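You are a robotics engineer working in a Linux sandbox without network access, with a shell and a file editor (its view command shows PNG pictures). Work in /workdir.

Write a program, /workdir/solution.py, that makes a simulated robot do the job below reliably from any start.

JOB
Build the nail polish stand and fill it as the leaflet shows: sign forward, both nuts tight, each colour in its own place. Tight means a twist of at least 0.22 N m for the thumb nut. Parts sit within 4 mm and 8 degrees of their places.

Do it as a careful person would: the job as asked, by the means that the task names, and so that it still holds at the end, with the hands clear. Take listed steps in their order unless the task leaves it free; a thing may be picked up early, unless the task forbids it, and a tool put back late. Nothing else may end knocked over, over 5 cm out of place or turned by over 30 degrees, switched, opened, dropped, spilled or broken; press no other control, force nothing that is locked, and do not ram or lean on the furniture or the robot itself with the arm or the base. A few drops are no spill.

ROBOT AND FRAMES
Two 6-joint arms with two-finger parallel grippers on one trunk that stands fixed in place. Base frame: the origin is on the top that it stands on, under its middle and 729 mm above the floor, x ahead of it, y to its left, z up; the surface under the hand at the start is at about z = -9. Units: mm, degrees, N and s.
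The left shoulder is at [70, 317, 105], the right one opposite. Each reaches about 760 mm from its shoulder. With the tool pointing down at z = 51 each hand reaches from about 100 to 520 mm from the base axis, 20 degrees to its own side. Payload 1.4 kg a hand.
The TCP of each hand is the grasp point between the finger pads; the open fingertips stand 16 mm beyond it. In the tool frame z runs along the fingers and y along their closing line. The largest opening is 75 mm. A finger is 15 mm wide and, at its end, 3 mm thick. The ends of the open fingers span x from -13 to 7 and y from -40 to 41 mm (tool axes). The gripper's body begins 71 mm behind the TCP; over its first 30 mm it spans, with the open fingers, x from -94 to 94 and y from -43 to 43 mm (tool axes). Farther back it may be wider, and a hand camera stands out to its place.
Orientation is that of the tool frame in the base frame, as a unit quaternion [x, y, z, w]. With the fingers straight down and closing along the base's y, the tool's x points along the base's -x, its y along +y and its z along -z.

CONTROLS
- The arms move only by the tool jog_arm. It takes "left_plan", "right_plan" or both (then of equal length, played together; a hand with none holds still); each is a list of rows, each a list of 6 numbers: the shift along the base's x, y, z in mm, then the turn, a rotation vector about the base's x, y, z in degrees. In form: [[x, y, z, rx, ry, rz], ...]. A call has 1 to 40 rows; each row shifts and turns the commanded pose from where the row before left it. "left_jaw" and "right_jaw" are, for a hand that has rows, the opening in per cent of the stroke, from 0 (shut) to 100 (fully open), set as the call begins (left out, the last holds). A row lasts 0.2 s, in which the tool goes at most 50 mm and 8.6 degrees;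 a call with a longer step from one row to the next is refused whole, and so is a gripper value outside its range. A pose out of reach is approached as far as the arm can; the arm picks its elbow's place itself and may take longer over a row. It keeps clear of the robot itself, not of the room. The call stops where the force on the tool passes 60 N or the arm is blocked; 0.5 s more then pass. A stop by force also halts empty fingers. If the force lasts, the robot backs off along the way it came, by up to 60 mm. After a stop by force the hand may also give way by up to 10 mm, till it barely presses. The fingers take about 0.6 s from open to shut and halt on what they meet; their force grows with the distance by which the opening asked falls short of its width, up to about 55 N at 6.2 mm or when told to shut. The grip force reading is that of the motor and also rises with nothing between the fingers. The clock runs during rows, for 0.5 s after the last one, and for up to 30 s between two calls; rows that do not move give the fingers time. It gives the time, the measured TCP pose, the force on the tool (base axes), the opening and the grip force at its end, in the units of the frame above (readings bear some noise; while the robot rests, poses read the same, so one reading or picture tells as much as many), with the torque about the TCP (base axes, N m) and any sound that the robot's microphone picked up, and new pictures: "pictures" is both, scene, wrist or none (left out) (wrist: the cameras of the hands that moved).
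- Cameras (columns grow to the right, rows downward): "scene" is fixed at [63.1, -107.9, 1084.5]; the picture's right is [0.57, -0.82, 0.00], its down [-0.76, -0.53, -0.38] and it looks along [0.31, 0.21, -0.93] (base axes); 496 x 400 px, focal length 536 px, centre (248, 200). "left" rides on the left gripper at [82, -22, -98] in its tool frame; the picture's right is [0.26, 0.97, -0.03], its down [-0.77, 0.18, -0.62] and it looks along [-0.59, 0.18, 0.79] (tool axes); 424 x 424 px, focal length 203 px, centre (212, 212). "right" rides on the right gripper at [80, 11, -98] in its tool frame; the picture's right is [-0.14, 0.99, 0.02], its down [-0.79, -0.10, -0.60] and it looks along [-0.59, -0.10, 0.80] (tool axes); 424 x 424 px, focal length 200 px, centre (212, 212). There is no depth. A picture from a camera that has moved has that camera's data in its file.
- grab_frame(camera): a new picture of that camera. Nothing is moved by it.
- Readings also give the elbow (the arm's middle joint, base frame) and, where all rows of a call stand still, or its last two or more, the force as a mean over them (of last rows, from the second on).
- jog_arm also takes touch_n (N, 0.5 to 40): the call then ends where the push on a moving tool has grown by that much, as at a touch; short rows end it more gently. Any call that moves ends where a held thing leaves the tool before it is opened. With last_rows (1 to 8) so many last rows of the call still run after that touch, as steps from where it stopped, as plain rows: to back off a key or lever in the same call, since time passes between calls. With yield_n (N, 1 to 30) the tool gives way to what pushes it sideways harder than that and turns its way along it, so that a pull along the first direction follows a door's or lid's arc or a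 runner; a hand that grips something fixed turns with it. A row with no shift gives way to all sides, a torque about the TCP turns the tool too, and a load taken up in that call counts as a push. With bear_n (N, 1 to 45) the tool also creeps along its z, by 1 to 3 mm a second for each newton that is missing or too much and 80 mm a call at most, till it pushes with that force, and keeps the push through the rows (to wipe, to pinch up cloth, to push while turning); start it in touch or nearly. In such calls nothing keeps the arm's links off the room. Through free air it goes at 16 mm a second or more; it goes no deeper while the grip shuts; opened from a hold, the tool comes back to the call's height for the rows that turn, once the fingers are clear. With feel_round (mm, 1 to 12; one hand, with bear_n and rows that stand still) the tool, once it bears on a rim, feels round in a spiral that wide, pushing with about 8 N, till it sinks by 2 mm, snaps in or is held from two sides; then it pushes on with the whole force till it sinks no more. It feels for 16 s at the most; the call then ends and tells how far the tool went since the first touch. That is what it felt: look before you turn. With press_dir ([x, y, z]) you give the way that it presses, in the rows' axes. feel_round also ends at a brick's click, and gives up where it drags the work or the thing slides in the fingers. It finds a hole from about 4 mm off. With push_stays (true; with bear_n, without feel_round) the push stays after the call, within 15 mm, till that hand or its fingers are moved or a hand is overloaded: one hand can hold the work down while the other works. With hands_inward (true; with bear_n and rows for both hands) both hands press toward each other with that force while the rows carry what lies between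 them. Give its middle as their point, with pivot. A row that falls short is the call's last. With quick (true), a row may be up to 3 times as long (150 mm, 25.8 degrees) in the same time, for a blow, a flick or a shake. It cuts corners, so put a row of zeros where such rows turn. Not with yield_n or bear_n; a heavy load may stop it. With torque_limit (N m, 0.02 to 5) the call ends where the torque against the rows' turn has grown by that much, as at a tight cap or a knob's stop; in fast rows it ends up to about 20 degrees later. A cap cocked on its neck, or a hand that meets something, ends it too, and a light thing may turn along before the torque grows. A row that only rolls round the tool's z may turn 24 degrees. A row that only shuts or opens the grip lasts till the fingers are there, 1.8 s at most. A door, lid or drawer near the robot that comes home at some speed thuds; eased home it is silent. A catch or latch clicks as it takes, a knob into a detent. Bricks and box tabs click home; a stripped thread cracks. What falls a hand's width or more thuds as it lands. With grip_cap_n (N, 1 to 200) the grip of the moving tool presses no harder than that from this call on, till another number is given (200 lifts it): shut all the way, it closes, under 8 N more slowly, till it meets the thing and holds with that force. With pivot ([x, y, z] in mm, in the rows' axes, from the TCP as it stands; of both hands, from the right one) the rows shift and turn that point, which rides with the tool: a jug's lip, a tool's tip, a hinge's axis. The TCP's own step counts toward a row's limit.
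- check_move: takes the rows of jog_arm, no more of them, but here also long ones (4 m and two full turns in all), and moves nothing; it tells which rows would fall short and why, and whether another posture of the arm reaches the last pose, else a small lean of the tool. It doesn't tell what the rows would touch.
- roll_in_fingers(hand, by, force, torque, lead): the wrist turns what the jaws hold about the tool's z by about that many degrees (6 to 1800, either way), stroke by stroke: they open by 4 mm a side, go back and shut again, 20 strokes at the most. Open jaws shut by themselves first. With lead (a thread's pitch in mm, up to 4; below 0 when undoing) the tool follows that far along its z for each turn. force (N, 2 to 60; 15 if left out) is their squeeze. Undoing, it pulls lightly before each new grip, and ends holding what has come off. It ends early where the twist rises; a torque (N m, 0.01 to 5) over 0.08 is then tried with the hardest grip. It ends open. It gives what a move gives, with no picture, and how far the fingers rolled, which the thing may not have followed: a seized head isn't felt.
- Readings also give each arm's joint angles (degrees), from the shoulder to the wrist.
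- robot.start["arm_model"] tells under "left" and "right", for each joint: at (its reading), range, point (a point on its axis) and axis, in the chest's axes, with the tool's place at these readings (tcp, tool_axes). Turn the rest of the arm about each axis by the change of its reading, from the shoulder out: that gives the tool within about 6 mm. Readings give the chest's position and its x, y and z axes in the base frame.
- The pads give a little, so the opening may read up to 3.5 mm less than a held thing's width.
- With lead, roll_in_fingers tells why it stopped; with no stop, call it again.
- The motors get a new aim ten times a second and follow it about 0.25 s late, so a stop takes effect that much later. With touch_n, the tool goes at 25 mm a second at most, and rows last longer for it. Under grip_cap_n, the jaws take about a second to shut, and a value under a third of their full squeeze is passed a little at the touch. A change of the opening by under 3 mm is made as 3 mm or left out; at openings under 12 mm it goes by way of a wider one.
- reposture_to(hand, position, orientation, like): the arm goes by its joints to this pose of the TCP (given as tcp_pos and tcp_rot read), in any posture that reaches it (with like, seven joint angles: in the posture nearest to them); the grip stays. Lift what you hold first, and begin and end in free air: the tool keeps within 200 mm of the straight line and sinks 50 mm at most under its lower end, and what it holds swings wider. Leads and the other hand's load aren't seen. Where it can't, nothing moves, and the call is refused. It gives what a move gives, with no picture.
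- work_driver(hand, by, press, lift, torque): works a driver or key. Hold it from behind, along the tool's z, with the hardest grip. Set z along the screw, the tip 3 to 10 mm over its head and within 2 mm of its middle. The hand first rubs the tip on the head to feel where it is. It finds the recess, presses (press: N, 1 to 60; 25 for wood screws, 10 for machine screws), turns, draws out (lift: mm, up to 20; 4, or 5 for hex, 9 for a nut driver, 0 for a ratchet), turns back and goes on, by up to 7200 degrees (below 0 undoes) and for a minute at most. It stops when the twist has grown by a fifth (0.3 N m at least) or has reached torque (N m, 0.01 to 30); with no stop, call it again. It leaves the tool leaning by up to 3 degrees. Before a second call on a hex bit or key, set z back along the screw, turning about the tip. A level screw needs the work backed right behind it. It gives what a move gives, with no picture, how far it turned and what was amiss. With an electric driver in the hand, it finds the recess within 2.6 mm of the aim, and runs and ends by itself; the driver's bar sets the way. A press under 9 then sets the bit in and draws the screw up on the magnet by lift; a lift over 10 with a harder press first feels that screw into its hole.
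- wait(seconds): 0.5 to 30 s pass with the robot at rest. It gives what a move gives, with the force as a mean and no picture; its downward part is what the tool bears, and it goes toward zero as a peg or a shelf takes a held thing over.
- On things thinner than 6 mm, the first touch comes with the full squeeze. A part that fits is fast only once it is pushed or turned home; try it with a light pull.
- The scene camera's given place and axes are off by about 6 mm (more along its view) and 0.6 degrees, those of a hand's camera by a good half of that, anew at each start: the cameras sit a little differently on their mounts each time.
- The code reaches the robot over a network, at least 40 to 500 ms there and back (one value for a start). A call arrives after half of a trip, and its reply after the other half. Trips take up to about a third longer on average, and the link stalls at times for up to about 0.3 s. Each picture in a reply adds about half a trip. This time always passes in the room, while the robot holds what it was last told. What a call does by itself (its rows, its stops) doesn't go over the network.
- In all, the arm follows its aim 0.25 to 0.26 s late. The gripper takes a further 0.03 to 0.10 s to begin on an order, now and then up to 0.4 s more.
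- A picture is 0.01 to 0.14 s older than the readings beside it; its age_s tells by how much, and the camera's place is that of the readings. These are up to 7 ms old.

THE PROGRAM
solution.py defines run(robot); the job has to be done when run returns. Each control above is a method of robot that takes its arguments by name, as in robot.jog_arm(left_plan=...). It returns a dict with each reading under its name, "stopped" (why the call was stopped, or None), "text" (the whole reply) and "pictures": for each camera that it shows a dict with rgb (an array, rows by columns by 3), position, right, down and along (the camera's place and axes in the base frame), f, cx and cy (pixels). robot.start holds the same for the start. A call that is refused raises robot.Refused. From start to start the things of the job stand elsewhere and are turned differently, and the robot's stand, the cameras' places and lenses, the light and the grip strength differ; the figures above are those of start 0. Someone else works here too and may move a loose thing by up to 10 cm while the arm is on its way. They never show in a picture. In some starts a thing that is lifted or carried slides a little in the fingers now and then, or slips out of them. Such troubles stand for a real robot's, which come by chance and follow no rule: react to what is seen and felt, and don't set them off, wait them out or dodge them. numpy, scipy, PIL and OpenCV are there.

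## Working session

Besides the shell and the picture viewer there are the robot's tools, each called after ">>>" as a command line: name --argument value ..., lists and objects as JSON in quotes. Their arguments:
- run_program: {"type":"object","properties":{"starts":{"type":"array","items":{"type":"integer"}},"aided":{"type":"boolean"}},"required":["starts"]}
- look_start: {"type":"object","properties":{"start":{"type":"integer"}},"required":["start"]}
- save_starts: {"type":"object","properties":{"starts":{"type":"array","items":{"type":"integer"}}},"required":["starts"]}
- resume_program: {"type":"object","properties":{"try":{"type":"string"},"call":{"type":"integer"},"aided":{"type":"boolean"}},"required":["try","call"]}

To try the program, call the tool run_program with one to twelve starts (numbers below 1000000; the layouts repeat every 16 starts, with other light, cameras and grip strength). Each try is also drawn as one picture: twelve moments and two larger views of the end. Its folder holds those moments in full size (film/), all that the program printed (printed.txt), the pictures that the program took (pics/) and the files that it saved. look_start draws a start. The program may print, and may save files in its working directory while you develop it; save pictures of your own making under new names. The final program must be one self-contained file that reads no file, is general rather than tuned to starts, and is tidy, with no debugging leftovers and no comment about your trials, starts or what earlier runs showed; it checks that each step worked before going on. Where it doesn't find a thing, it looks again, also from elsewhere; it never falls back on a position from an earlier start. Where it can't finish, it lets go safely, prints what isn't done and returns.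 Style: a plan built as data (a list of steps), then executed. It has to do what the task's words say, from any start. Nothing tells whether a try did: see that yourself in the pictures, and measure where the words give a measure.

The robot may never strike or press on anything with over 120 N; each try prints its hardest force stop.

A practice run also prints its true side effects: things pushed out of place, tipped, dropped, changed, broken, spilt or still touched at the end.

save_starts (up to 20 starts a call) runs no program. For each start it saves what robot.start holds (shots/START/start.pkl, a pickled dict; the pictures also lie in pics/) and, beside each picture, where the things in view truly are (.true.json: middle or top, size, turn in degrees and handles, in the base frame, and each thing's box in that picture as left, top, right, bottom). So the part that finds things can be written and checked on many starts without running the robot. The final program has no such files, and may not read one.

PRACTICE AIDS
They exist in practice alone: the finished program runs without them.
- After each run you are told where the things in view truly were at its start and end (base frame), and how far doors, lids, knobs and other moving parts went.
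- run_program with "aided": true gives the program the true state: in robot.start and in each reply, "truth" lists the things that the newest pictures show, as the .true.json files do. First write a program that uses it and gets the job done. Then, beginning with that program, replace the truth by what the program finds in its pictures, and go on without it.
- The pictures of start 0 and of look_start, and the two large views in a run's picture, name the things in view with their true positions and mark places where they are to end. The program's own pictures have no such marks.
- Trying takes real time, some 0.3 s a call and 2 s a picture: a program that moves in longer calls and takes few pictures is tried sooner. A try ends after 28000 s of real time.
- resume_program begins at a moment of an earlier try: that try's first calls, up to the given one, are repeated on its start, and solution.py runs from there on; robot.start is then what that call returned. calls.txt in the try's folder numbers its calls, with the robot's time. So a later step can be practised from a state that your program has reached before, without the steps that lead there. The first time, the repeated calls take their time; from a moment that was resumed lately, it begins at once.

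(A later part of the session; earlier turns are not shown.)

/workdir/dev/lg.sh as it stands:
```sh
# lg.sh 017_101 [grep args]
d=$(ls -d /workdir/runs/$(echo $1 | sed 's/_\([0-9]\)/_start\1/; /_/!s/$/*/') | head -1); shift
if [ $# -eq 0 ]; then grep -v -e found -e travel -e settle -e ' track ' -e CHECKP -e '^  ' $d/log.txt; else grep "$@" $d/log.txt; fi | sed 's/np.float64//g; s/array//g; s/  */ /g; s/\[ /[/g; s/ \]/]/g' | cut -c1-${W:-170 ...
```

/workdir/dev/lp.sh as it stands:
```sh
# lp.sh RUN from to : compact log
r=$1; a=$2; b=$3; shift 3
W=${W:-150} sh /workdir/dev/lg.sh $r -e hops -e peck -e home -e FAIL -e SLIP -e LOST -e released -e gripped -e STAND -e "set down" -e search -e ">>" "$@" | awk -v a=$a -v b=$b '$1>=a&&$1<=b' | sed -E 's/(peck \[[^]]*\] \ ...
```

```bash
cd /workdir; sh dev/lp.sh 035_205 763 1020 | grep -e peck -e FAIL | cut -c1-100; cd dev; python ov.py 0.8 035_205 936 938 940; cat ov.py
```

```text
770 peck [8.2 -2.8 13.8] [0.4 -4.4 0.3] 0. 0. 4.0
771 peck [7.8 -1.9 13.0] [-0.0 -3.9 -0.2] -5.4 0.4 5.5
772 peck [7.4 -1.7 12.9] [-0.2 -3.7 -0.3] -8.5 0.4 7.0
773 peck [6.3 -1.5 13.2] [-0.1 -3.3 -0.3] -10.8 0.3 7.0
774 peck [5.7 -1.5 13.4] [-0.0 -3.2 -0.3] -12.7 0.3 7.0
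775 peck [4.4 -1.3 13.7] [0.2 -2.8 -0.2] -14.4 0.4 7.0
776 peck [-4.7 0.7 -0.0] [-1.6 0.6 -0.2] -16.0 0.1 7.0
777 peck [-7.5 0.5 -0.] [-0.1 0.3 0.] -14.4 0.6 7.0
778 peck [-3.7 3.0 -0.0] [-0.2 0.8 -0.0] -12.4 1. 7.0
779 peck [-1.7 1.2 -0.8] [0.4 -1.1 -0.1] -10.8 0.7 7.0
779 FAILED the bottle does not go in
822 peck [-0.9 -0.4 -4.8] [0.9 1.3 0.0] 0. 0. 4.0
868 peck [0.7 0.2 -3.4] [-0.5 -2.2 -0.2] 0. 0. 4.0
890 peck [0.0 0.0 -3.7] [0.7 0.1 0.0] 0. 0. 4.0
914 peck [0.2 0.1 -3.7] [0.1 -0.1 0.] 0. 0. 4.0
937 peck [0.3 -0.9 -0.4] [0.0 -0.4 0.0] 0. 0. 4.0
938 peck [2.3 -1.9 -0.0] [-0.4 -2.4 -0.3] -0.3 0.5 4.0
939 peck [0.8 0.5 0.0] [-0.0 -0.5 -0.2] -1.4 1.0 4.0
940 peck [1.2 -0.8 0.0] [-0.3 -0.6 -0.1] -1.6 0.8 4.0
941 peck [-2.4 0.0 -0.5] [-0.0 2.2 -0.2] -2.0 0.9 4.0
942 peck [0.6 0.1 -1.0] [0.5 -1.2 -0.0] -1.3 1.0 4.0
943 peck [-0.7 -0.9 -0.8] [-0.1 -0.2 0.0] -1.3 1. 4.0
944 peck [-1.1 -0.5 -0.9] [-0.0 -0.2 -0.0] -1.3 1.0 4.0
945 peck [-0.7 0.8 -0.6] [0.2 -0.9 -0.0] -1.2 1.1 4.0
946 peck [-1.2 0.1 -0.4] [-0.3 0.4 -0.0] -1.3 1.1 4.0
946 FAILED the bottle does not go in
958 peck [1.2 -1.2 -0.0] [0.2 -0.0 -0.3] 0. 0. 4.0
959 peck [0.9 -0.1 -0.1] [-0.0 -0.7 -0.1] -0.9 0.5 4.0
960 peck [0.0 -0.4 -0.3] [-0.0 -2.1 -0.2] -1.3 0.5 4.0
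961 peck [1.8 0. -0.1] [0.2 -1.1 0.0] -1.3 0.6 4.0
962 peck [0.7 0.6 0.0] [0.2 -0.7 -0.1] -1.9 0.5 4.0
963 peck [-0.2 0.5 0.] [0.1 -0.2 -0.2] -2.0 0.4 4.0
964 peck [1.5 0.1 0.1] [0. -0.8 -0.1] -1.7 0.5 4.0
965 peck [-0.1 0.8 0.0] [0.1 -0.3 0.1] -2.1 0.3 4.0
966 peck [-0.5 -0.2 0.2] [0.1 -0.1 0.0] -2.1 0.3 4.0
967 peck [-0.0 0.4 0.1] [-0.0 -0.6 -0.2] -2.0 0.2 4.0
967 FAILED the bottle does not go in
989 peck [2.0 -1.6 -0.0] [-0.1 -0.4 -0.0] 0. 0. 4.0
990 peck [-1. -0.0 -0.3] [-0.6 0.0 0.2] -1.5 0.7 4.0
991 peck [1.6 -0.5 -0.4] [-0.1 -0.9 -0.1] -1.1 0.8 4.0
992 peck [0.8 0.2 -0.2] [-0.1 -1.8 -0.] -1.6 0.8 4.0
993 peck [-1.1 -1.7 -0.3] [-0.7 1.9 0.3] -1.8 0.6 4.0
994 peck [-1.0 -0.0 -0.6] [0.0 -0.2 0.0] -1.4 1.0 4.0
995 peck [-1.0 0.4 -0.5] [-0.2 -0.0 0.0] -1.4 1.2 4.0
996 peck [1.9 -0.0 -0.2] [0.4 -2.1 -0.1] -1.1 1.2 4.0
997 peck [-1.8 -0.0 -0.5] [-0.9 1.4 0.2] -1.6 1.3 4.0
998 peck [0.5 -0.6 -0.1] [0.6 -2.0 -0.1] -1.4 1.4 4.0
998 FAILED the bottle does not go in
1009 peck [2.6 -1.9 -0.2] [0.0 -1.3 -0.0] 0. 0. 4.0
1010 peck [0.1 1.1 -0.0] [0.1 -0.5 0.1] -1.9 0.7 4.0
1011 peck [1.9 -0.6 -0.2] [0.1 -1.3 -0.2] -1.8 0.3 4.0
1012 peck [-0.2 1.2 0.0] [0.2 0.2 -0.2] -2.4 0.3 4.0
1013 peck [-0.3 1.5 0.0] [0.0 -0.8 -0.1] -2.3 -0. 4.0
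1014 peck [-0.2 -0.5 0.0] [0.1 -0.8 -0.2] -2.3 -0.0 4.0
1015 peck [0.5 0.2 0.1] [0.7 -0.8 -0.0] -2.6 0.3 4.0
1016 peck [2.7 0.4 0.4] [0.2 -0.5 -0.1] -2.7 -0.1 4.0
1017 peck [-1.6 0.1 0.4] [-0.4 0.7 -0.0] -3.2 -0.2 4.0
1018 peck [-0.0 -0.0 -0.0] [0.5 0.4 -0.2] -2.9 0.0 4.0
1018 FAILED the bottle does not go in
import sys,glob,cv2,numpy as np
import os;os.system("rm -f /workdir/v/a.png")
from u import tile
ims=[];run=None
for n in sys.argv[2:]:
    if '_' in n:d=glob.glob('/workdir/runs/%s'%n.replace('_','_start'))[0];continue
    im=cv2.imread(d+'/ov/%04d.jpg'%int(n.rstrip('lr')))[...,::-1];im=[im[:520,k:k+848] for k in range(0,im.shape[1],848)] if 0 else [im[120:,k:k+848] for k in range(0,im.shape[1],848)]
    ims+=im[:1] if n[-1]=='l' else im[-1:] if n[-1]=='r' else im
tile(ims,1 if len(ims)==1 else 2 if len(ims)<=6 else 3,'/workdir/v/a.png',float(sys.argv[1]))
```

View /workdir/v/a.png

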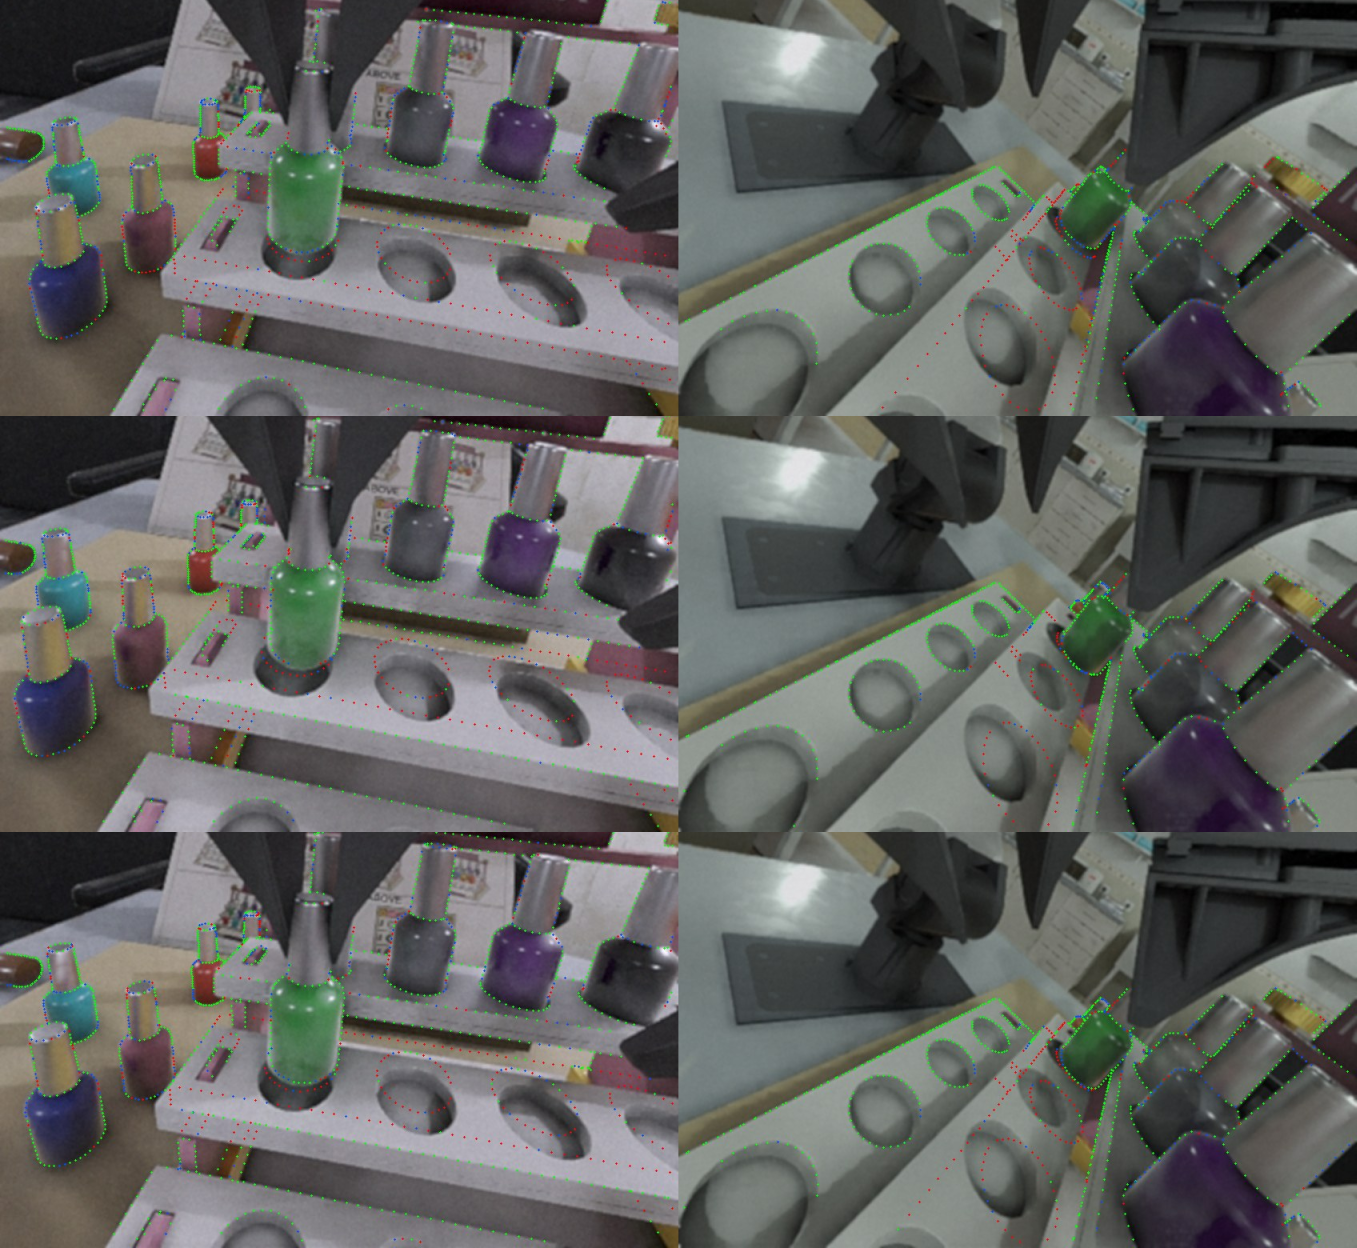

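```bash
cd /workdir; cat src/scene.py src/estimate.py
```

```text
# ---------------------------------------------------------------- the scene

BOARD_AREA = ((-125, -600), (250, 345))
FREE_AREA = ((-104, -545), (210, 319))
# The poses in which parts rest when they are not upright.
FALLEN = {"side": [pose((0, 70 * way, 3), rot(EX * 90 * way)) for way in (-1, 1)], "shelf": [], "sign": [],
          "nut": [pose((-9, 0, 11.3), rot(EY * 90)), pose((0, 0, 14), rot(EX * 180))],
          "bottle": [pose((-25, 0, 13.3), rot(EY * 90))]}
LYING_ANYHOW = (8, 8, 3, 4, 4, 6)
RESTING = (6, 6, 1.5, 1, 1, 5)
AT_REST = (2, 2, 0.7, 0.7, 0.7, 1.5)
IN_HAND = (1.5, 0.4, 1.5, 0.7, 2.5, 0.7)
PLAY = {"side": (0.3, 0.2, 0.1, 0.8, 0.05, 0.1), "shelf": (0.5, 0.6, 0.2, 0.1, 0.4, 0.2),
        "sign": (0.6, 1.2, 0.3, 0.1, 1.5, 0.3), "nut": (0.6, 1.2, 0.5, 0.3, 0.3, 0.3)}
SHAPES = {"side": SIDE, "shelf": SHELF, "sign": SIGN, "nut": NUT, "bottle": BOTTLE}
COUNTS = {"side": 2, "shelf": 3, "sign": 1, "nut": 2, "bottle": 12}
# The share of a part's edges that has to be seen for it to count as found, and as still being there.
SUPPORT_TO_FIND = {"side": 0.5, "shelf": 0.6, "sign": 0.55, "nut": 0.62, "bottle": 0.6}
SUPPORT_TO_KEEP = {"side": 0.55, "shelf": 0.6, "sign": 0.48, "nut": 0.55, "bottle": 0.45}
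# Tries at aligning a shot: the swing of the first joint within its play, the slide of the stand, the schedule.
ALIGNMENTS = ((0, 0, ROUGH[:3]), (0, 0, COARSE), (-0.7, 0, COARSE), (0.7, 0, COARSE), (0, 4, COARSE))


def share(support):
    return support[0] / (support[1] + 20)


def turns(count):
    return [pose(rotation=rot(EZ * angle)) for angle in np.arange(count) * 360 / count]


def nearest_shots(shots, point, count=8):
    seeing = [shot for shot in shots if shot.inside(shot.project(point), -20)]
    return sorted(seeing, key=lambda shot: np.linalg.norm(shot.camera[:3, 3] - point)
                  * (2 - sample(clear_of_hand(shot), shot.project([point]))[0]))[:count]


class Scene(Estimate):
    """The stand and the loose parts."""

    def __init__(self, start):
        super().__init__(start)
        self.base = self.bench = None
        self.support, self.mirages = {}, []

    def on_stand(self, x=0.0, y=0.0, z=0.0):
        return self.base.T @ pose((x, y, z))

    def all(self, name, loose=False):
        return [thing for thing in self.things if thing.name == name and not (loose and thing.seat)]

    def base_in(self, shots):
        """The pose of the base as the shots show it."""
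        guesses = [by_colour(shots, BASE, pose(), [10], pose(EZ * z), ((100, -300), (550, 500)), np.arange(-90, 90, 4), 1)[0]
                   for z in range(-6, 50, 9)]
        bases = [Thing("base", BASE, T @ pose(EX * along)) for _, T in sorted(guesses, key=lambda guess: -guess[0])[:2]
                 for along in (0, -10, 10, -20, 20)]
        merits = {base: share(self.try_fit(shots, base, WIDE[1:], (20, 20, 20, 1.5, 1.5, 5))) for base in bases}
        log("base", np.array(list(merits.values())))  # DEV
        if max(merits.values()) < 0.45:
            raise Failed("the base is not in sight")
        return max(bases, key=merits.get).T

    def calibrate(self, shots):
        """Calibrate both arms from many shots, and tie them together by the base, which both see."""
        for side, calibration in self.calibration.items():
            calibration.mount = shifted(calibration.mount, mount_shift([shot for shot in shots if shot.side == side]))
        self.update(shots[:8], [], FINE[1:], fingers=True)
        for shot in shots:
            shot.maps.clear()
            shot.refresh()
        features, with_fingers = [features_of(shot) for shot in shots], self.covariance
        for tolerance, scales in ((0.2, (8, 4, 2, 1)), (0.012, (1, 0.6))):
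            self.covariance = with_fingers.copy()
            bundle = Bundle(shots, feature_tracks(shots, features, tolerance))
            self.update(shots, [], [(0, scale, False) for scale in scales], bundle)
        self.doubt_arms(1)
        seen = {side: self.base_in([shot for shot in shots if shot.side == side]) for side in SIDES}
        middle = sum(seen.values()) / 2
        log("apart", difference(*seen.values()))  # DEV
        for side, calibration in self.calibration.items():
            calibration.foot = shifted(calibration.foot, (middle - seen[side])[:3, 3])
        self.base = base = Thing("base", BASE, pose(middle[:3, 3], rot(EZ * yaw_of(middle))))
        base.seat = (0, 0, 0)
        self.doubt(base, (30, 30, 30, 0.01, 0.01, 5))
        untaught = self.covariance
        self.update(shots, [base], WIDE[1:4], bundle, fingers=True)
        self.covariance = untaught
        self.update(shots, [base], FINE, Bundle(shots, feature_tracks(shots, features, 0.012)), fingers=True)
        self.anchor(base)
        self.bench = base.T
        self.fixtures = [(BENCH, self.bench), (LEAFLET, self.bench @ LEAFLET_POSE), (MAST, pose())]

    def ground(self, area, step=2.5):
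        """A grid over an area of the bench, each cell at the height of the broad top there."""
        cells = grid(*area, step) + EZ * TABLE_TOP
        for shape, T in [(BENCH, self.bench)] + [(thing.shape, thing.T) for thing in self.things if not thing.holder]:
            local = apply(inv(T) @ self.bench, cells)
            for solid in shape.solids[shape.solids[:, 3:5].min(1) > 20]:
                over = (np.abs(local - solid[:3]) < solid[3:6])[..., :2].all(-1)
                cells[over, 2] = np.maximum(cells[over, 2], solid[2] + solid[5] + T[2, 3] - self.bench[2, 3])
        return cells

    def candidates(self, shots, name, rest, area):
        """Poses at which a part of this kind may be in this rest pose, the likeliest first."""
        board, shape, upright = shifted(self.bench, EZ * BOARD_TOP), SHAPES[name], abs(rest[2, 2]) > 0.9
        if name in ("nut", "bottle"):
            others = [(thing.shape, thing.T) for thing in self.things if not thing.holder] + self.fixtures
            guesses = by_edges(shots, shape, [turn @ rest for turn in turns(1 if upright else 36)], self.bench,
                               self.ground(area), others, 400)
        elif name == "side":
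            guesses = by_colour(shots, shape, rest, (35, 60, 100) if upright else (5,), board, area, np.arange(0, 360, 5), 12)
        else:
            levels = (10,) if name == "shelf" else (5, 30)
            guesses = [(score, T @ pose(EY * along)) for lift in (10, 0) for score, T in
                       by_colour(shots, shape, rest, levels, shifted(board, EZ * lift), area, np.arange(-90, 90, 4), 12)
                       for along in (0, -14, 14)]
        return [T for _, T in sorted(guesses, key=lambda guess: -guess[0])]

    def missing(self, name):
        return COUNTS[name] - len(self.all(name))

    def merit(self, shots, thing, sigma):
        """Fit a thing that is only suspected; gives how well the shots bear it out."""
        if self.overlaps(thing):
            return 0
        schedule = {"side": ROUGH, "shelf": WIDE[1:], "sign": WIDE[1:]}.get(thing.name, FINE)
        support = self.try_fit(nearest_shots(shots, thing.middle), thing, schedule, sigma)
        mirage = any(np.linalg.norm(difference(thing.T, T)) < 15 for T in self.mirages)
        return 0 if mirage or self.overlaps(thing) else share(support)

    def suspects(self, shots, name, area, rests, sigma, count=48):
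        """Things of a kind that the shots may show in an area, the likeliest first."""
        things = []
        for rest in rests:
            guesses = (Thing(name, SHAPES[name], T) for T in self.candidates(shots, name, rest, area))
            things += itertools.islice(itertools.filterfalse(self.overlaps, guesses), count)
        merits = {thing: self.merit(shots, thing, sigma) for thing in things}
        return sorted((thing for thing in things if merits[thing] > 0.4), key=merits.get, reverse=True)

    def find(self, shots, name, area):
        """Take up the parts of a kind as they are laid out, as far as the shots show them."""
        sigma = LYING_ANYHOW if name == "side" else RESTING
        for thing in self.suspects(shots, name, area, [pose()], sigma):
            if self.missing(name) and self.merit(shots, thing, sigma) > SUPPORT_TO_FIND[name]:
                self.doubt(thing, sigma)
                support = self.update(nearest_shots(shots, thing.middle), [thing], FINE[1:])
                log("found", name, (inv(self.base.T) @ thing.T)[:3, 3], rotvec(inv(self.base.T) @ thing.T), share(support[thing]))  # DEV

    def stand_seen(self):
        """Whether the last shots leave the stand where it was."""
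        good, total = sum((support for thing, support in self.support.items() if thing.seat), np.zeros(2))
        log("stand", good, total, file="stand.txt")  # DEV
        return good > 0.42 * (total - 100)

    def find_stand(self, shots):
        """Find the stand after it has been moved, with all that is on it."""
        before, fits = self.base.T, []
        parts = {thing: inv(before) @ thing.T for thing in self.things if thing.seat}
        guesses = by_colour(shots, BASE, pose(), [10], before, ((-130, -130), (130, 130)), np.arange(-60, 61, 4), 6)
        for T in [before] + [T @ pose(EX * along) for _, T in guesses for along in (0, -12, 12)]:
            self.move_stand(parts, T)
            fits.append((share(self.try_fit(shots, self.base, WIDE[1:], (20, 20, 0.1, 0.01, 0.01, 8))), self.base.T))
        self.move_stand(parts, max(fits, key=lambda fit: fit[0])[1])
        log("STAND", difference(self.base.T, before), [fit[0] for fit in fits])  # DEV
        self.shaken(4)
        self.doubt_arms(0.05)
        self.support = self.update(shots, [thing for thing in self.things if not thing.holder], ROUGH)

    @staticmethod
    def move_stand(parts, T):
        for thing, on_base in parts.items():
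            thing.T = T @ on_base

    def face_sign(self, shots, sign):
        """Turn the sign's frame so that its front is the lettered face; gives whether that was so already."""
        front, back = (lettering(shots, sign.T @ turn) for turn in turns(2))
        log("lettering", front, back)  # DEV
        if back > front:
            sign.T = sign.T @ turns(2)[1]
        return back <= front

    def note_looks(self, shots, things):
        """Note the colours of the bottles, the lettered face of the sign and the side on which a nut has its boss."""
        for thing in things:
            if thing.name == "sign":
                self.face_sign(shots, thing)
            elif thing.name == "nut" and right_way_round(shots, thing.T) < -0.3:
                thing.T = thing.T @ pose((0, 0, 18), rot(EX * 180))
            elif thing.name == "bottle":
                thing.tone = thing.tone + sum(body_tone(shot, thing.pose_in(shot), self.blockers(shot, thing)) for shot in shots)

    def bottles_by_colour(self):
        bottles = self.all("bottle")
        return dict(zip(name_colours([bottle.tone[:3] / bottle.tone[3] for bottle in bottles], IN_BOTTLE)[0], bottles))

    def free_places(self, thing, random, count=150):
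        """Poses at which a thing can be set down on the board or its battens; a side needs a slot."""
        if thing.name == "side":
            slots = [self.on_stand(*seat) for seat in SEATS["side"]]
            others = [other.T[:3, 3] for other in self.all("side") if other is not thing]
            yield from (T for T in slots if all(np.linalg.norm(T[:3, 3] - other) > 30 for other in others))
            return
        others = Obstacles([(other.shape, other.T) for other in self.things if other is not thing and not other.holder]
                           + self.fixtures)
        rests = [pose()] + FALLEN[thing.name]
        for _ in range(40 * count):
            x, y, z, yaw = *random.uniform(*FREE_AREA), BOARD_TOP, random.uniform(0, 360)
            if thing.name in ("shelf", "sign") and random.random() < 0.04:
                x, y, z, yaw = (80, np.mean(BATTENS), BATTEN_TOP, 180 * (yaw > 180)) + random.uniform(-1, 1, 4) * (95, 30, 0, 20)
            place = pose((x, y, z), rot(EZ * yaw)) @ rests[random.integers(len(rests))]
            balls = moved_balls(place, thing.shape.balls())
            if z > BOARD_TOP or (balls[:, :2] > FREE_AREA[0]).all() and (balls[:, :2] < FREE_AREA[1]).all():
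                balls[:, 2], balls[:, 3] = np.maximum(balls[:, 2], z + 16), 0
                if others.gap(moved_balls(self.bench, balls)) > 15.5:
                    count -= 1
                    yield self.bench @ place
            if not count:
                break

    def overlaps(self, thing):
        solids = thing.shape.solids
        cores = moved_balls(thing.T, np.c_[solids[:, :3], 0.7 * solids[:, 3:6].min(1)])
        others = [(other.shape, other.T) for other in self.things if other is not thing and other.holder is None]
        return Obstacles(others + self.fixtures[thing.name == "side":]).gap(cores) < -1.7

    def true_seat(self, name, near, fit):
        """The pose of the seat near a pose, going by where the parts that carry it truly are."""
        def shift_at(point):
            part = min((thing for thing in self.things if thing.seat),
                       key=lambda thing: thing.shape.distance(apply(inv(thing.T), [point]))[0])
            return apply(part.T @ inv(self.on_stand(*part.seat)), point) - point

        T = min((self.on_stand(*seat) for seat in SEATS[name]), key=lambda T: np.linalg.norm((T - near)[:3, 3]))
        shifts = np.array([shift_at(point + EZ * fit.depth) for point in apply(T, fit.feet)])
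        return nudged(T, np.r_[shifts.mean(0), 0, 0, math.degrees((shifts[0] - shifts[-1]) @ T[:3, 0] / (2 * RAIL_Y))])

    def shaken(self, slide=0.2):
        """Allow for the stand sliding on the board, and for the seated parts moving within their play."""
        together = np.zeros((len(self.covariance), 3))
        for thing in self.things:
            if thing.seat:
                swing = np.r_[cross(EZ, (thing.T - self.base.T)[:3, 3]), np.degrees(EZ)] / 150
                together[thing.index:thing.index + 6] = slide * np.c_[np.eye(6, 2), swing]
                if thing.name in PLAY:
                    self.doubt(thing, PLAY[thing.name], self.base.T[:3, :3])
        self.covariance += together @ together.T

    def likely_poses(self, thing, shot):
        """Poses to start a fit from: the known one, then such as a nudge or a slip in the fingers gives."""
        T = thing.T
        if thing.holder is None:
            swung = [pose(thing.middle, rot(EZ * angle)) @ pose(-thing.middle) @ T for angle in (-8, 8, -16, 16)]
            slid = [shifted(T, far * turn[:3, 0]) for far in (2.5, 6) for turn in turns(6)]
            lengthwise = [T @ pose(EY * along) for along in (-14, 14) if thing.shape.half[1] > 100]
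            return [T] + swung * int(T[2, 2] < 0.9) + slid + lengthwise
        down = unit(-shot.tool[thing.holder][0][2, :3] * (1, 0, 1))
        angles = (0, -6, 6) if thing.name == "bottle" else (0, -6, 6, -14, 14, -25, 25)
        slips = sorted(itertools.product(range(-4, 30, 4), angles), key=lambda slip: abs(slip[0] - 1) + 2 * abs(slip[1]))
        return [pose(rotation=rot(EY * angle)) @ shifted(T, down * far) for far, angle in slips]

    def align(self, shots, without=None):
        """Bring new shots into line with the things at rest."""
        things, covariance = [thing for thing in self.things if not thing.holder and thing is not without], self.covariance
        self.support = dict.fromkeys(things, np.zeros(2))
        for shot in shots:
            begin, fits = self.saved(shot), []
            for swing, slide, schedule in ALIGNMENTS:
                begin()
                shot.slack[shot.side][0] += swing
                self.covariance = covariance.copy()
                if slide:
                    self.shaken(slide)
                support = self.update([shot], things, schedule)
                good, total = sum(support.values())
                fits.append((share((good, total)) - 0.02 * len(fits), self.saved(shot), support))
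                if good > 0.76 * total - 15:
                    break
            _, best, support = max(fits, key=lambda fit: fit[0])
            if len(fits) > 1: log("ALIGN", shot.side, np.array([fit[0] for fit in fits]), total)  # DEV
            best()
            self.support = {thing: self.support[thing] + support[thing] for thing in things}
        self.covariance = covariance
        for shot in shots:
            shot.refresh()

    def refit(self, shots, thing, sigma, least):
        """Look for a thing at its likely poses; gives whether it is at one."""
        before, best = thing.T, (least, None)
        for T, schedule in itertools.product(self.likely_poses(thing, shots[0]), (FINE, WIDE[1:] if thing.shape.colour else ROUGH)):
            thing.T = T
            good, total = self.try_fit(shots, thing, schedule, np.multiply(sigma, 2))
            unlikely = min(0.012 * np.linalg.norm(difference(thing.T, before)), 0.08)
            best = max(best, (good / (total + 4) - unlikely, thing.T), key=lambda pair: pair[0])
            if best[0] > (0.8 if schedule is FINE else 0.74):
                break
        thing.T = before if best[1] is None else best[1]
        log("track" if best[1] is not None else "LOST", thing.name, difference(thing.T, before), best[0], total)  # DEV
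        return best[1] is not None

    def track(self, shots, thing, sigma):
        """Measure a thing anew against the things around it; gives whether it is seen near its known pose."""
        record(self, shots, thing, sigma)  # DEV
        self.align(shots, thing)
        seen = self.refit(shots, thing, sigma, SUPPORT_TO_KEEP[thing.name])
        if seen:
            self.doubt(thing, sigma)
        others = [other for other in self.things if other is not thing and not other.holder
                  and not (thing.holder and other.name == "bottle")]
        self.support.update(self.update(shots, [thing] * seen + others, FINE[1:]))
        show(self, shots)  # DEV
        return seen

    def gone(self, shots, point, within=170):
        """The loose things near a point that the shots should show plainly, but don't."""
        doubtful = [thing for thing, (good, total) in self.support.items() if total > 40 and good < 0.3 * total
                    and not thing.seat and not thing.holder and np.linalg.norm(thing.T[:3, 3] - point) < within]
        return [thing for thing in doubtful if not self.refit(shots, thing, AT_REST, 0.44)]


# ---------------------------------------------------------------- the estimate of the scene

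# Schedules of a fit; each stage has a reach and a tolerance in pixels, and tells whether it goes by colour.
WIDE = ((24, 8.0, True), (14, 4.0, True), (7, 2.0, True), (3, 1.2, False), (2, 0.7, False))
FINE = ((4, 2.0, False),) + WIDE[3:]
ROUGH = ((8, 4.0, False),) + FINE
COARSE = ((18, 9.0, False),) + ROUGH[:3]


class Thing:
    """A shape with its pose: in the base frame, or in the tool frame of the hand that holds it."""

    def __init__(self, name, shape, T):
        self.name, self.shape, self.T = name, shape, T
        self.holder = self.index = self.seat = None
        self.tone = np.array([0, 0, 0.005, 0.01])

    @property
    def middle(self):
        return apply(self.T, self.shape.centre)

    def spread(self, sigma, axes=np.eye(3)):
        """The covariance of shifts along some axes and turns about them; a held thing turns about the TCP."""
        steps = linalg.block_diag(axes, axes)
        if self.holder:
            steps[:3, 3:] = cross(np.radians(axes).T, self.T[:3, 3]).T
        return steps * np.square(sigma) @ steps.T

    def pose_in(self, shot):
        return self.T if self.holder is None else shot.tool[self.holder][0] @ self.T


class Estimate:
    """An iterated Kalman filter over both arms' calibrations and the poses of all things."""

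    def __init__(self, start):
        self.calibration = {side: Calibration(side, start) for side in SIDES}
        self.offset = {"left": 0, "right": 32}
        self.covariance = np.zeros((64, 64))
        self.things, self.fixtures = [], []
        self.doubt_arms(1)

    def doubt_arms(self, share):
        """Allow the calibrations to be off by a share of what they may be at first."""
        self.covariance[:64, :64] += np.diag(np.tile(share * np.r_[Calibration.SIGMA, SLACK_SIGMA], 2) ** 2)

    def doubt(self, thing, sigma, axes=np.eye(3)):
        """Take up a thing, or forget how well it was known."""
        if thing.index is None:
            thing.index = len(self.covariance)
            self.covariance = linalg.block_diag(self.covariance, np.eye(6))
        if thing not in self.things:
            self.things.append(thing)
        own = slice(thing.index, thing.index + 6)
        self.covariance[own] = self.covariance[:, own] = 0
        self.covariance[own, own] = thing.spread(sigma, axes)

    def anchor(self, thing):
        """Take a thing's pose as given, and all else as known against it."""
        own = slice(thing.index, thing.index + 6)
        self.covariance -= self.covariance[:, own] @ np.linalg.solve(self.covariance[own, own], self.covariance[own])
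        self.doubt(thing, (0.01,) * 6)

    def saved(self, shot):
        """A function that brings the estimate and a shot back to how they are now."""
        values = [(owner, dict(vars(owner))) for owner in (*self.things, *self.calibration.values())]
        slacks = [(slack, slack.copy()) for side in SIDES for slack in (shot.slack[side], self.calibration[side].slack)]

        def restore():
            for owner, fields in values:
                vars(owner).update(fields)
            for slack, angles in slacks:
                slack[:] = angles
        return restore

    def arm_moved(self, side, degrees):
        """The error that the calibration leaves changes as an arm moves."""
        kept = SLACK_KEPT * math.exp(-degrees / 40)
        own = slice(self.offset[side] + 26, self.offset[side] + 32)
        self.calibration[side].slack = self.calibration[side].slack * kept
        self.covariance[own] *= kept[:, None]
        self.covariance[:, own] *= kept
        self.covariance[own, own] += np.diag(SLACK_SIGMA ** 2 * (1 - kept ** 2))

    def match(self, shot, thing, reach, by_colour=False):
        colours = colour_map(shot, thing.shape.colour) if by_colour else None
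        return EdgeMatch(shot, thing.shape, thing.pose_in(shot), self.blockers(shot, thing), reach, colours,
                         clear_of_hand(shot))

    def blockers(self, shot, thing=None):
        """The (shape, pose) pairs that may hide a thing in a shot."""
        side = OTHER[shot.side]
        if "arm" not in shot.maps:
            shot.maps["arm"] = arm_solids(self.calibration[side], shot.q[side], shot.width[side])
        others = [(other.shape, other.pose_in(shot)) for other in self.things if other is not thing]
        return others + self.fixtures + shot.maps["arm"]

    def try_fit(self, shots, thing, schedule, sigma):
        """Fit one thing with the cameras held as they are; gives its support."""
        firmness = np.linalg.inv(thing.spread(sigma))
        first, matches = thing.T, []
        for reach, scale, by_colour in schedule:
            matches = [m for m in (self.match(shot, thing, reach, by_colour) for shot in shots) if len(m.points) > 3]
            for _ in range(3):
                H, g = firmness.copy(), firmness @ difference(thing.T, first)
                for match in matches:
                    J = self._own_twists(thing, match.shot)
                    curve, slope = match.equations(thing.pose_in(match.shot), scale)
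                    H, g = H + J.T @ curve @ J, g + J.T @ slope
                thing.T = nudged(thing.T, -np.linalg.solve(H, g))
        return sum((match.support() for match in matches), np.zeros(2))

    @staticmethod
    def _own_twists(thing, shot):
        axes = np.eye(3) if thing.holder is None else shot.tool[thing.holder][0][:3, :3]
        return twists(thing.pose_in(shot)[:3, 3], axes)

    def update(self, shots, things, schedule=FINE, bundle=None, fingers=False):
        """Improve the whole estimate by what the shots show of the things."""
        known = len(self.covariance)
        slacks = {id(self.calibration[side].slack): (self.offset[side] + 26, self.calibration[side].slack)
                  for side in SIDES}
        for shot in shots:
            for slack in shot.slack.values():
                slacks.setdefault(id(slack), (known + 6 * (len(slacks) - 2), slack))
        past = [slack for index, slack in slacks.values() if index >= known]
        firmness = linalg.block_diag(np.linalg.inv(self.covariance), *[np.diag(SLACK_SIGMA ** -2)] * len(past))
        moved = np.concatenate([np.zeros(known)] + past)

        def of_tool(shot, side):
            J, at, slack_at = np.zeros((6, len(moved))), self.offset[side], slacks[id(shot.slack[side])][0]
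            J[:, np.r_[at:at + 20, slack_at:slack_at + 6]] = shot.tool[side][1]
            return J

        def of_camera(shot):
            J, at = of_tool(shot, shot.side), self.offset[shot.side] + 20
            J[:, at:at + 6] = twists(shot.camera[:3, 3], shot.tool[shot.side][0][:3, :3])
            return J

        def of_thing(shot, thing):
            J = np.zeros((6, len(moved))) if thing.holder is None else of_tool(shot, thing.holder)
            if thing.index is not None:
                J[:, thing.index:thing.index + 6] = self._own_twists(thing, shot)
            return J

        for shot in shots:
            shot.refresh()
        for reach, scale, by_colour in schedule:
            pairs = [(thing, self.match(shot, thing, reach, by_colour)) for shot in shots for thing in things]
            if fingers:
                pairs += [(finger, EdgeMatch(shot, finger.shape, finger.pose_in(shot), [], 2))
                          for shot in shots for finger in fingers_in(shot)]
            pairs = [(thing, match) for thing, match in pairs if len(match.points) > 3]
            for _ in range(3):
                H, g = firmness.copy(), firmness @ moved
                if bundle is not None:
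                    J = np.vstack([of_camera(shot) for shot in bundle.shots])
                    curve, slope = bundle.equations(scale)
                    H, g = H + J.T @ curve @ J, g + J.T @ slope
                for thing, match in pairs:
                    J = of_thing(match.shot, thing) - of_camera(match.shot)
                    used = np.flatnonzero(J.any(0))
                    curve, slope = match.equations(thing.pose_in(match.shot), scale)
                    H[np.ix_(used, used)] += J[:, used].T @ curve @ J[:, used]
                    g[used] += J[:, used].T @ slope
                step = -np.linalg.solve(H, g)
                moved += step
                for side, at in self.offset.items():
                    self.calibration[side].step(step[at:at + 26])
                for at, slack in slacks.values():
                    slack += step[at:at + 6]
                for thing in self.things:
                    thing.T = nudged(thing.T, step[thing.index:thing.index + 6])
                for shot in shots:
                    shot.refresh()
        covariance = np.linalg.inv(H)[:known, :known]
        self.covariance = (covariance + covariance.T) / 2
        return {thing: sum((m.support() for t, m in pairs if t is thing), np.zeros(2)) for thing in things}
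```

```bash
cd /workdir; cat dev/lib.py; sh dev/lp.sh 035_205 0 330 -e STEP | grep -v peck | cut -c1-150
```

```text
import os;os.environ['OPENBLAS_NUM_THREADS']='1'
import sys
from u import *
for f in 'kin calib shape edges estimate hand parts arms find colours scene grasps job'.split():exec(compile(open(f'/workdir/src/{f}.py').read(),f'/workdir/src/{f}.py','exec'))
cv2.setNumThreads(1)
def draw(E,v,things=None,s=2,crop=None):
    v.refresh();im=cv2.resize(v.rgb,None,fx=s,fy=s,interpolation=cv2.INTER_CUBIC)
    for t in things or E.things:
        m=E.match(v,t,2)
        if not len(m.points):continue
        m.equations(t.pose_in(v),.6)
        for p,e in zip(m.pixels,m.miss):cv2.circle(im,tuple(np.round((p+.5)*s-.5).astype(int)),1,(0,255,0) if abs(e)<.5 else (0,80,255) if abs(e)<1 else (255,0,0),-1)
    return im[::-1,::-1]
log=lambda *a:None
show=lambda *a:None
def mkarms(E,start):
    D=Drive(type('R',(),dict(start=start)),E);A=[Arm(s,D,E) for s in SIDES];A[0].other=A[1];A[1].other=A[0];return D,A
def views(E,S):
    for v in S:v.refresh()
    return [dict(rgb=v.rgb,f=v.f,C=inv(E.base.T)@v.camera) for v in S]
import ast
def replies(run):
    out={}
    for blk in open(glob.glob(f'/workdir/runs/{run}*/replies.txt')[0]).read()[1:].split('\n#'):
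        d={}
        for l in blk.split('\n')[1:]:
            if ': ' in l:
                k,v=l.split(': ',1)
                try:d[k]=ast.literal_eval(v)
                except Exception:pass
        out[int(blk.split()[0])]=d
    return out
_s=open('/workdir/dev/prelude.py').read()
exec(_s[:_s.index('def log(')]+_s[_s.index('class _P'):])
def rdir(r):return glob.glob('/workdir/runs/'+(r.replace('_','_start') if '_' in r and 'start' not in r else r+'*'))[0]
def ck(r,n):return restore(f'{rdir(r)}/ck/{n}.pkl')
def rp(r,n):return pickle.load(open(f'{rdir(r)}/rp/{n}.pkl','rb'))
def pic(run,name):
    p=json.load(open(f'{rdir(run)}/pics/{name}.json'));p['rgb']=np.array(Image.open(f'{rdir(run)}/pics/{name}.png'))[...,:3];return p
log=lambda *a,**k:None
record=checkpoint=lambda *a:None
def tr(r,n):return restore(f"{rdir(r)}/tr/{n}.pkl")
0 STEP find the parts
34 search bottle [60 390]
51 STEP fit the left side
51 hops [('left', (6.7), ([67., 0., 118.]), ([0. , -0.5 , -0.8]), ([0., -100., 0.])), ('left', (3.9), ([35., 0., 74.]), ([0.6, 0. , -0.7]), ([0
59 gripped 15.0 56.9 [0.5 0.2 -0.5 0.1 0.0 -0.2]
71 home [0.2 0.3] [-0.6 -0.2 0.2 -0.2 -0.1 -0.1]
75 released [-0.4 -0.0 -0.0 -0.1 0.0 -0.0]
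84 gripped 5.3 56.7 [0.2 -0.3 -0.7 -0.2 0.1 -0.0]
96 home [2.1 0.6] [0.3 0.0 1.3 -0.3 0.5 0.0]
100 released [-0.2 0.3 0.3 0.0 0.0 -0.0]
100 STEP fit the right side
100 hops [('left', (6.8), ([67., 0., 118.]), ([0. , -0.5 , -0.8]), ([-0., -100., 0.]))]
107 gripped 15.1 56.6 [0.4 0.1 0.7 -0.0 -0.1 0.0]
121 home [-0.2 0.2] [-0.6 0.1 0.0 0.1 -0.1 0.0]
125 released [-0.8 -0.0 -0.4 0.2 0.1 -0.]
125 STEP read the colours from the leaflet
141 STEP fit the front shelf
141 hops [('left', (3.9), ([0., 0., 11.]), ([0. , 0.5, -0.8]), ([-53., -0., 26.]))]
151 gripped 41.6 57.3 [-0.1 -0.5 -1.4 -0. 0.0 0.0]
164 home [-0.1 -0.3 -0.3] [0.4 -0.0 -0.2 -0.0 0.5 0.0]
168 released [0.7 0.0 -0.3 0.0 0.1 0.1]
168 STEP fit the middle shelf
168 hops [('left', (4.9), ([0., 0., 11.]), ([0. , 0.6, -0.7]), ([-9., -0., 51.]))]
178 gripped 41.8 56.8 [-0.1 -0.6 -1.5 0.0 -0.1 0.0]
182 SLIP [7.2 0.0 5.7 -0.1 -0.5 -0.0]
185 SLIP [7.2 0.0 5.7 -0.1 -0.6 -0.1]
192 released [0.8 -0.0 0.4 0.2 -0.3 0.4]
192 FAILED the shelf slipped in the fingers
192 STEP fit the middle shelf
196 hops [('left', (4.8), ([0., -20., 11.]), ([0. , 0.6, -0.7]), ([-9., -0., 51.]))]
203 gripped 41.6 57.0 [0.3 -0.8 -1.1 -0.0 -0.1 -0.0]
216 home [0. 0. 0.] [0.1 0.5 0. 0.0 -0.1 0.0]
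220 released [0.3 0.2 -0.0 0.1 -0.2 0.0]
220 STEP fit the back shelf
220 hops [('right', (3.8), ([0., 0., 11.]), ([0., 0., -1.]), ([16.3, -414.5 , -6.3])), ('left', (3.9), ([0., 0., 11.]), ([0. , 0.5, -0.8]), ([3
227 gripped 41.6 57.1 [0.6 0.2 -1.0 0.0 -0.0 0.0]
230 SLIP [-0.6 -0.0 9.0 -0.0 0.1 -0.1]
233 SLIP [-0.6 -0. 9.0 -0.2 0.1 -0.1]
239 released [0.4 0.3 0.0 0.1 0.0 0.0]
239 FAILED the shelf slipped in the fingers
239 STEP fit the back shelf
243 hops [('right', (3.9), ([0., 0., 11.]), ([0., 0., -1.]), ([16.1, -449.8, -6.3])), ('left', (4.2), ([0., 0., 11.]), ([0. , 0.6, -0.7]), ([3
253 gripped 41.6 57.0 [-0.8 0.1 -2.0 -0.0 0.0 0.0]
260 set down [0.0 0.0 0.3 0.3 -0.3 -0.1]
264 released [-0.2 -0.0 0.4 0.0 0.0 -0.1]
275 gripped 41.6 56.6 [0.9 -0.5 -0.8 -0.2 -0. 0.2]
288 home [0.0 -0. -0.] [0.3 -0.2 0.0 -0.0 0.3 -0.1]
292 released [0.4 -0.1 -0.1 0.1 0.0 0.0]
292 STEP fit the sign
292 hops [('right', (4.9), ([0., 0., 29.]), ([0. , -0.7, -0.7]), ([21.0, -263.2, -16.3])), ('left', (7.1), ([0., -50., 29.]), ([0. , -0.6, -
311 gripped 4.3 57.0 [-0.1 -0.9 0.0 0.0 0.0 -0.2]
318 set down [1.1 0.5 0.1 -0.0 -0.4 -0.2]
322 released [2.1 1.1 -0.3 0.8 0.1 -0.4]
```

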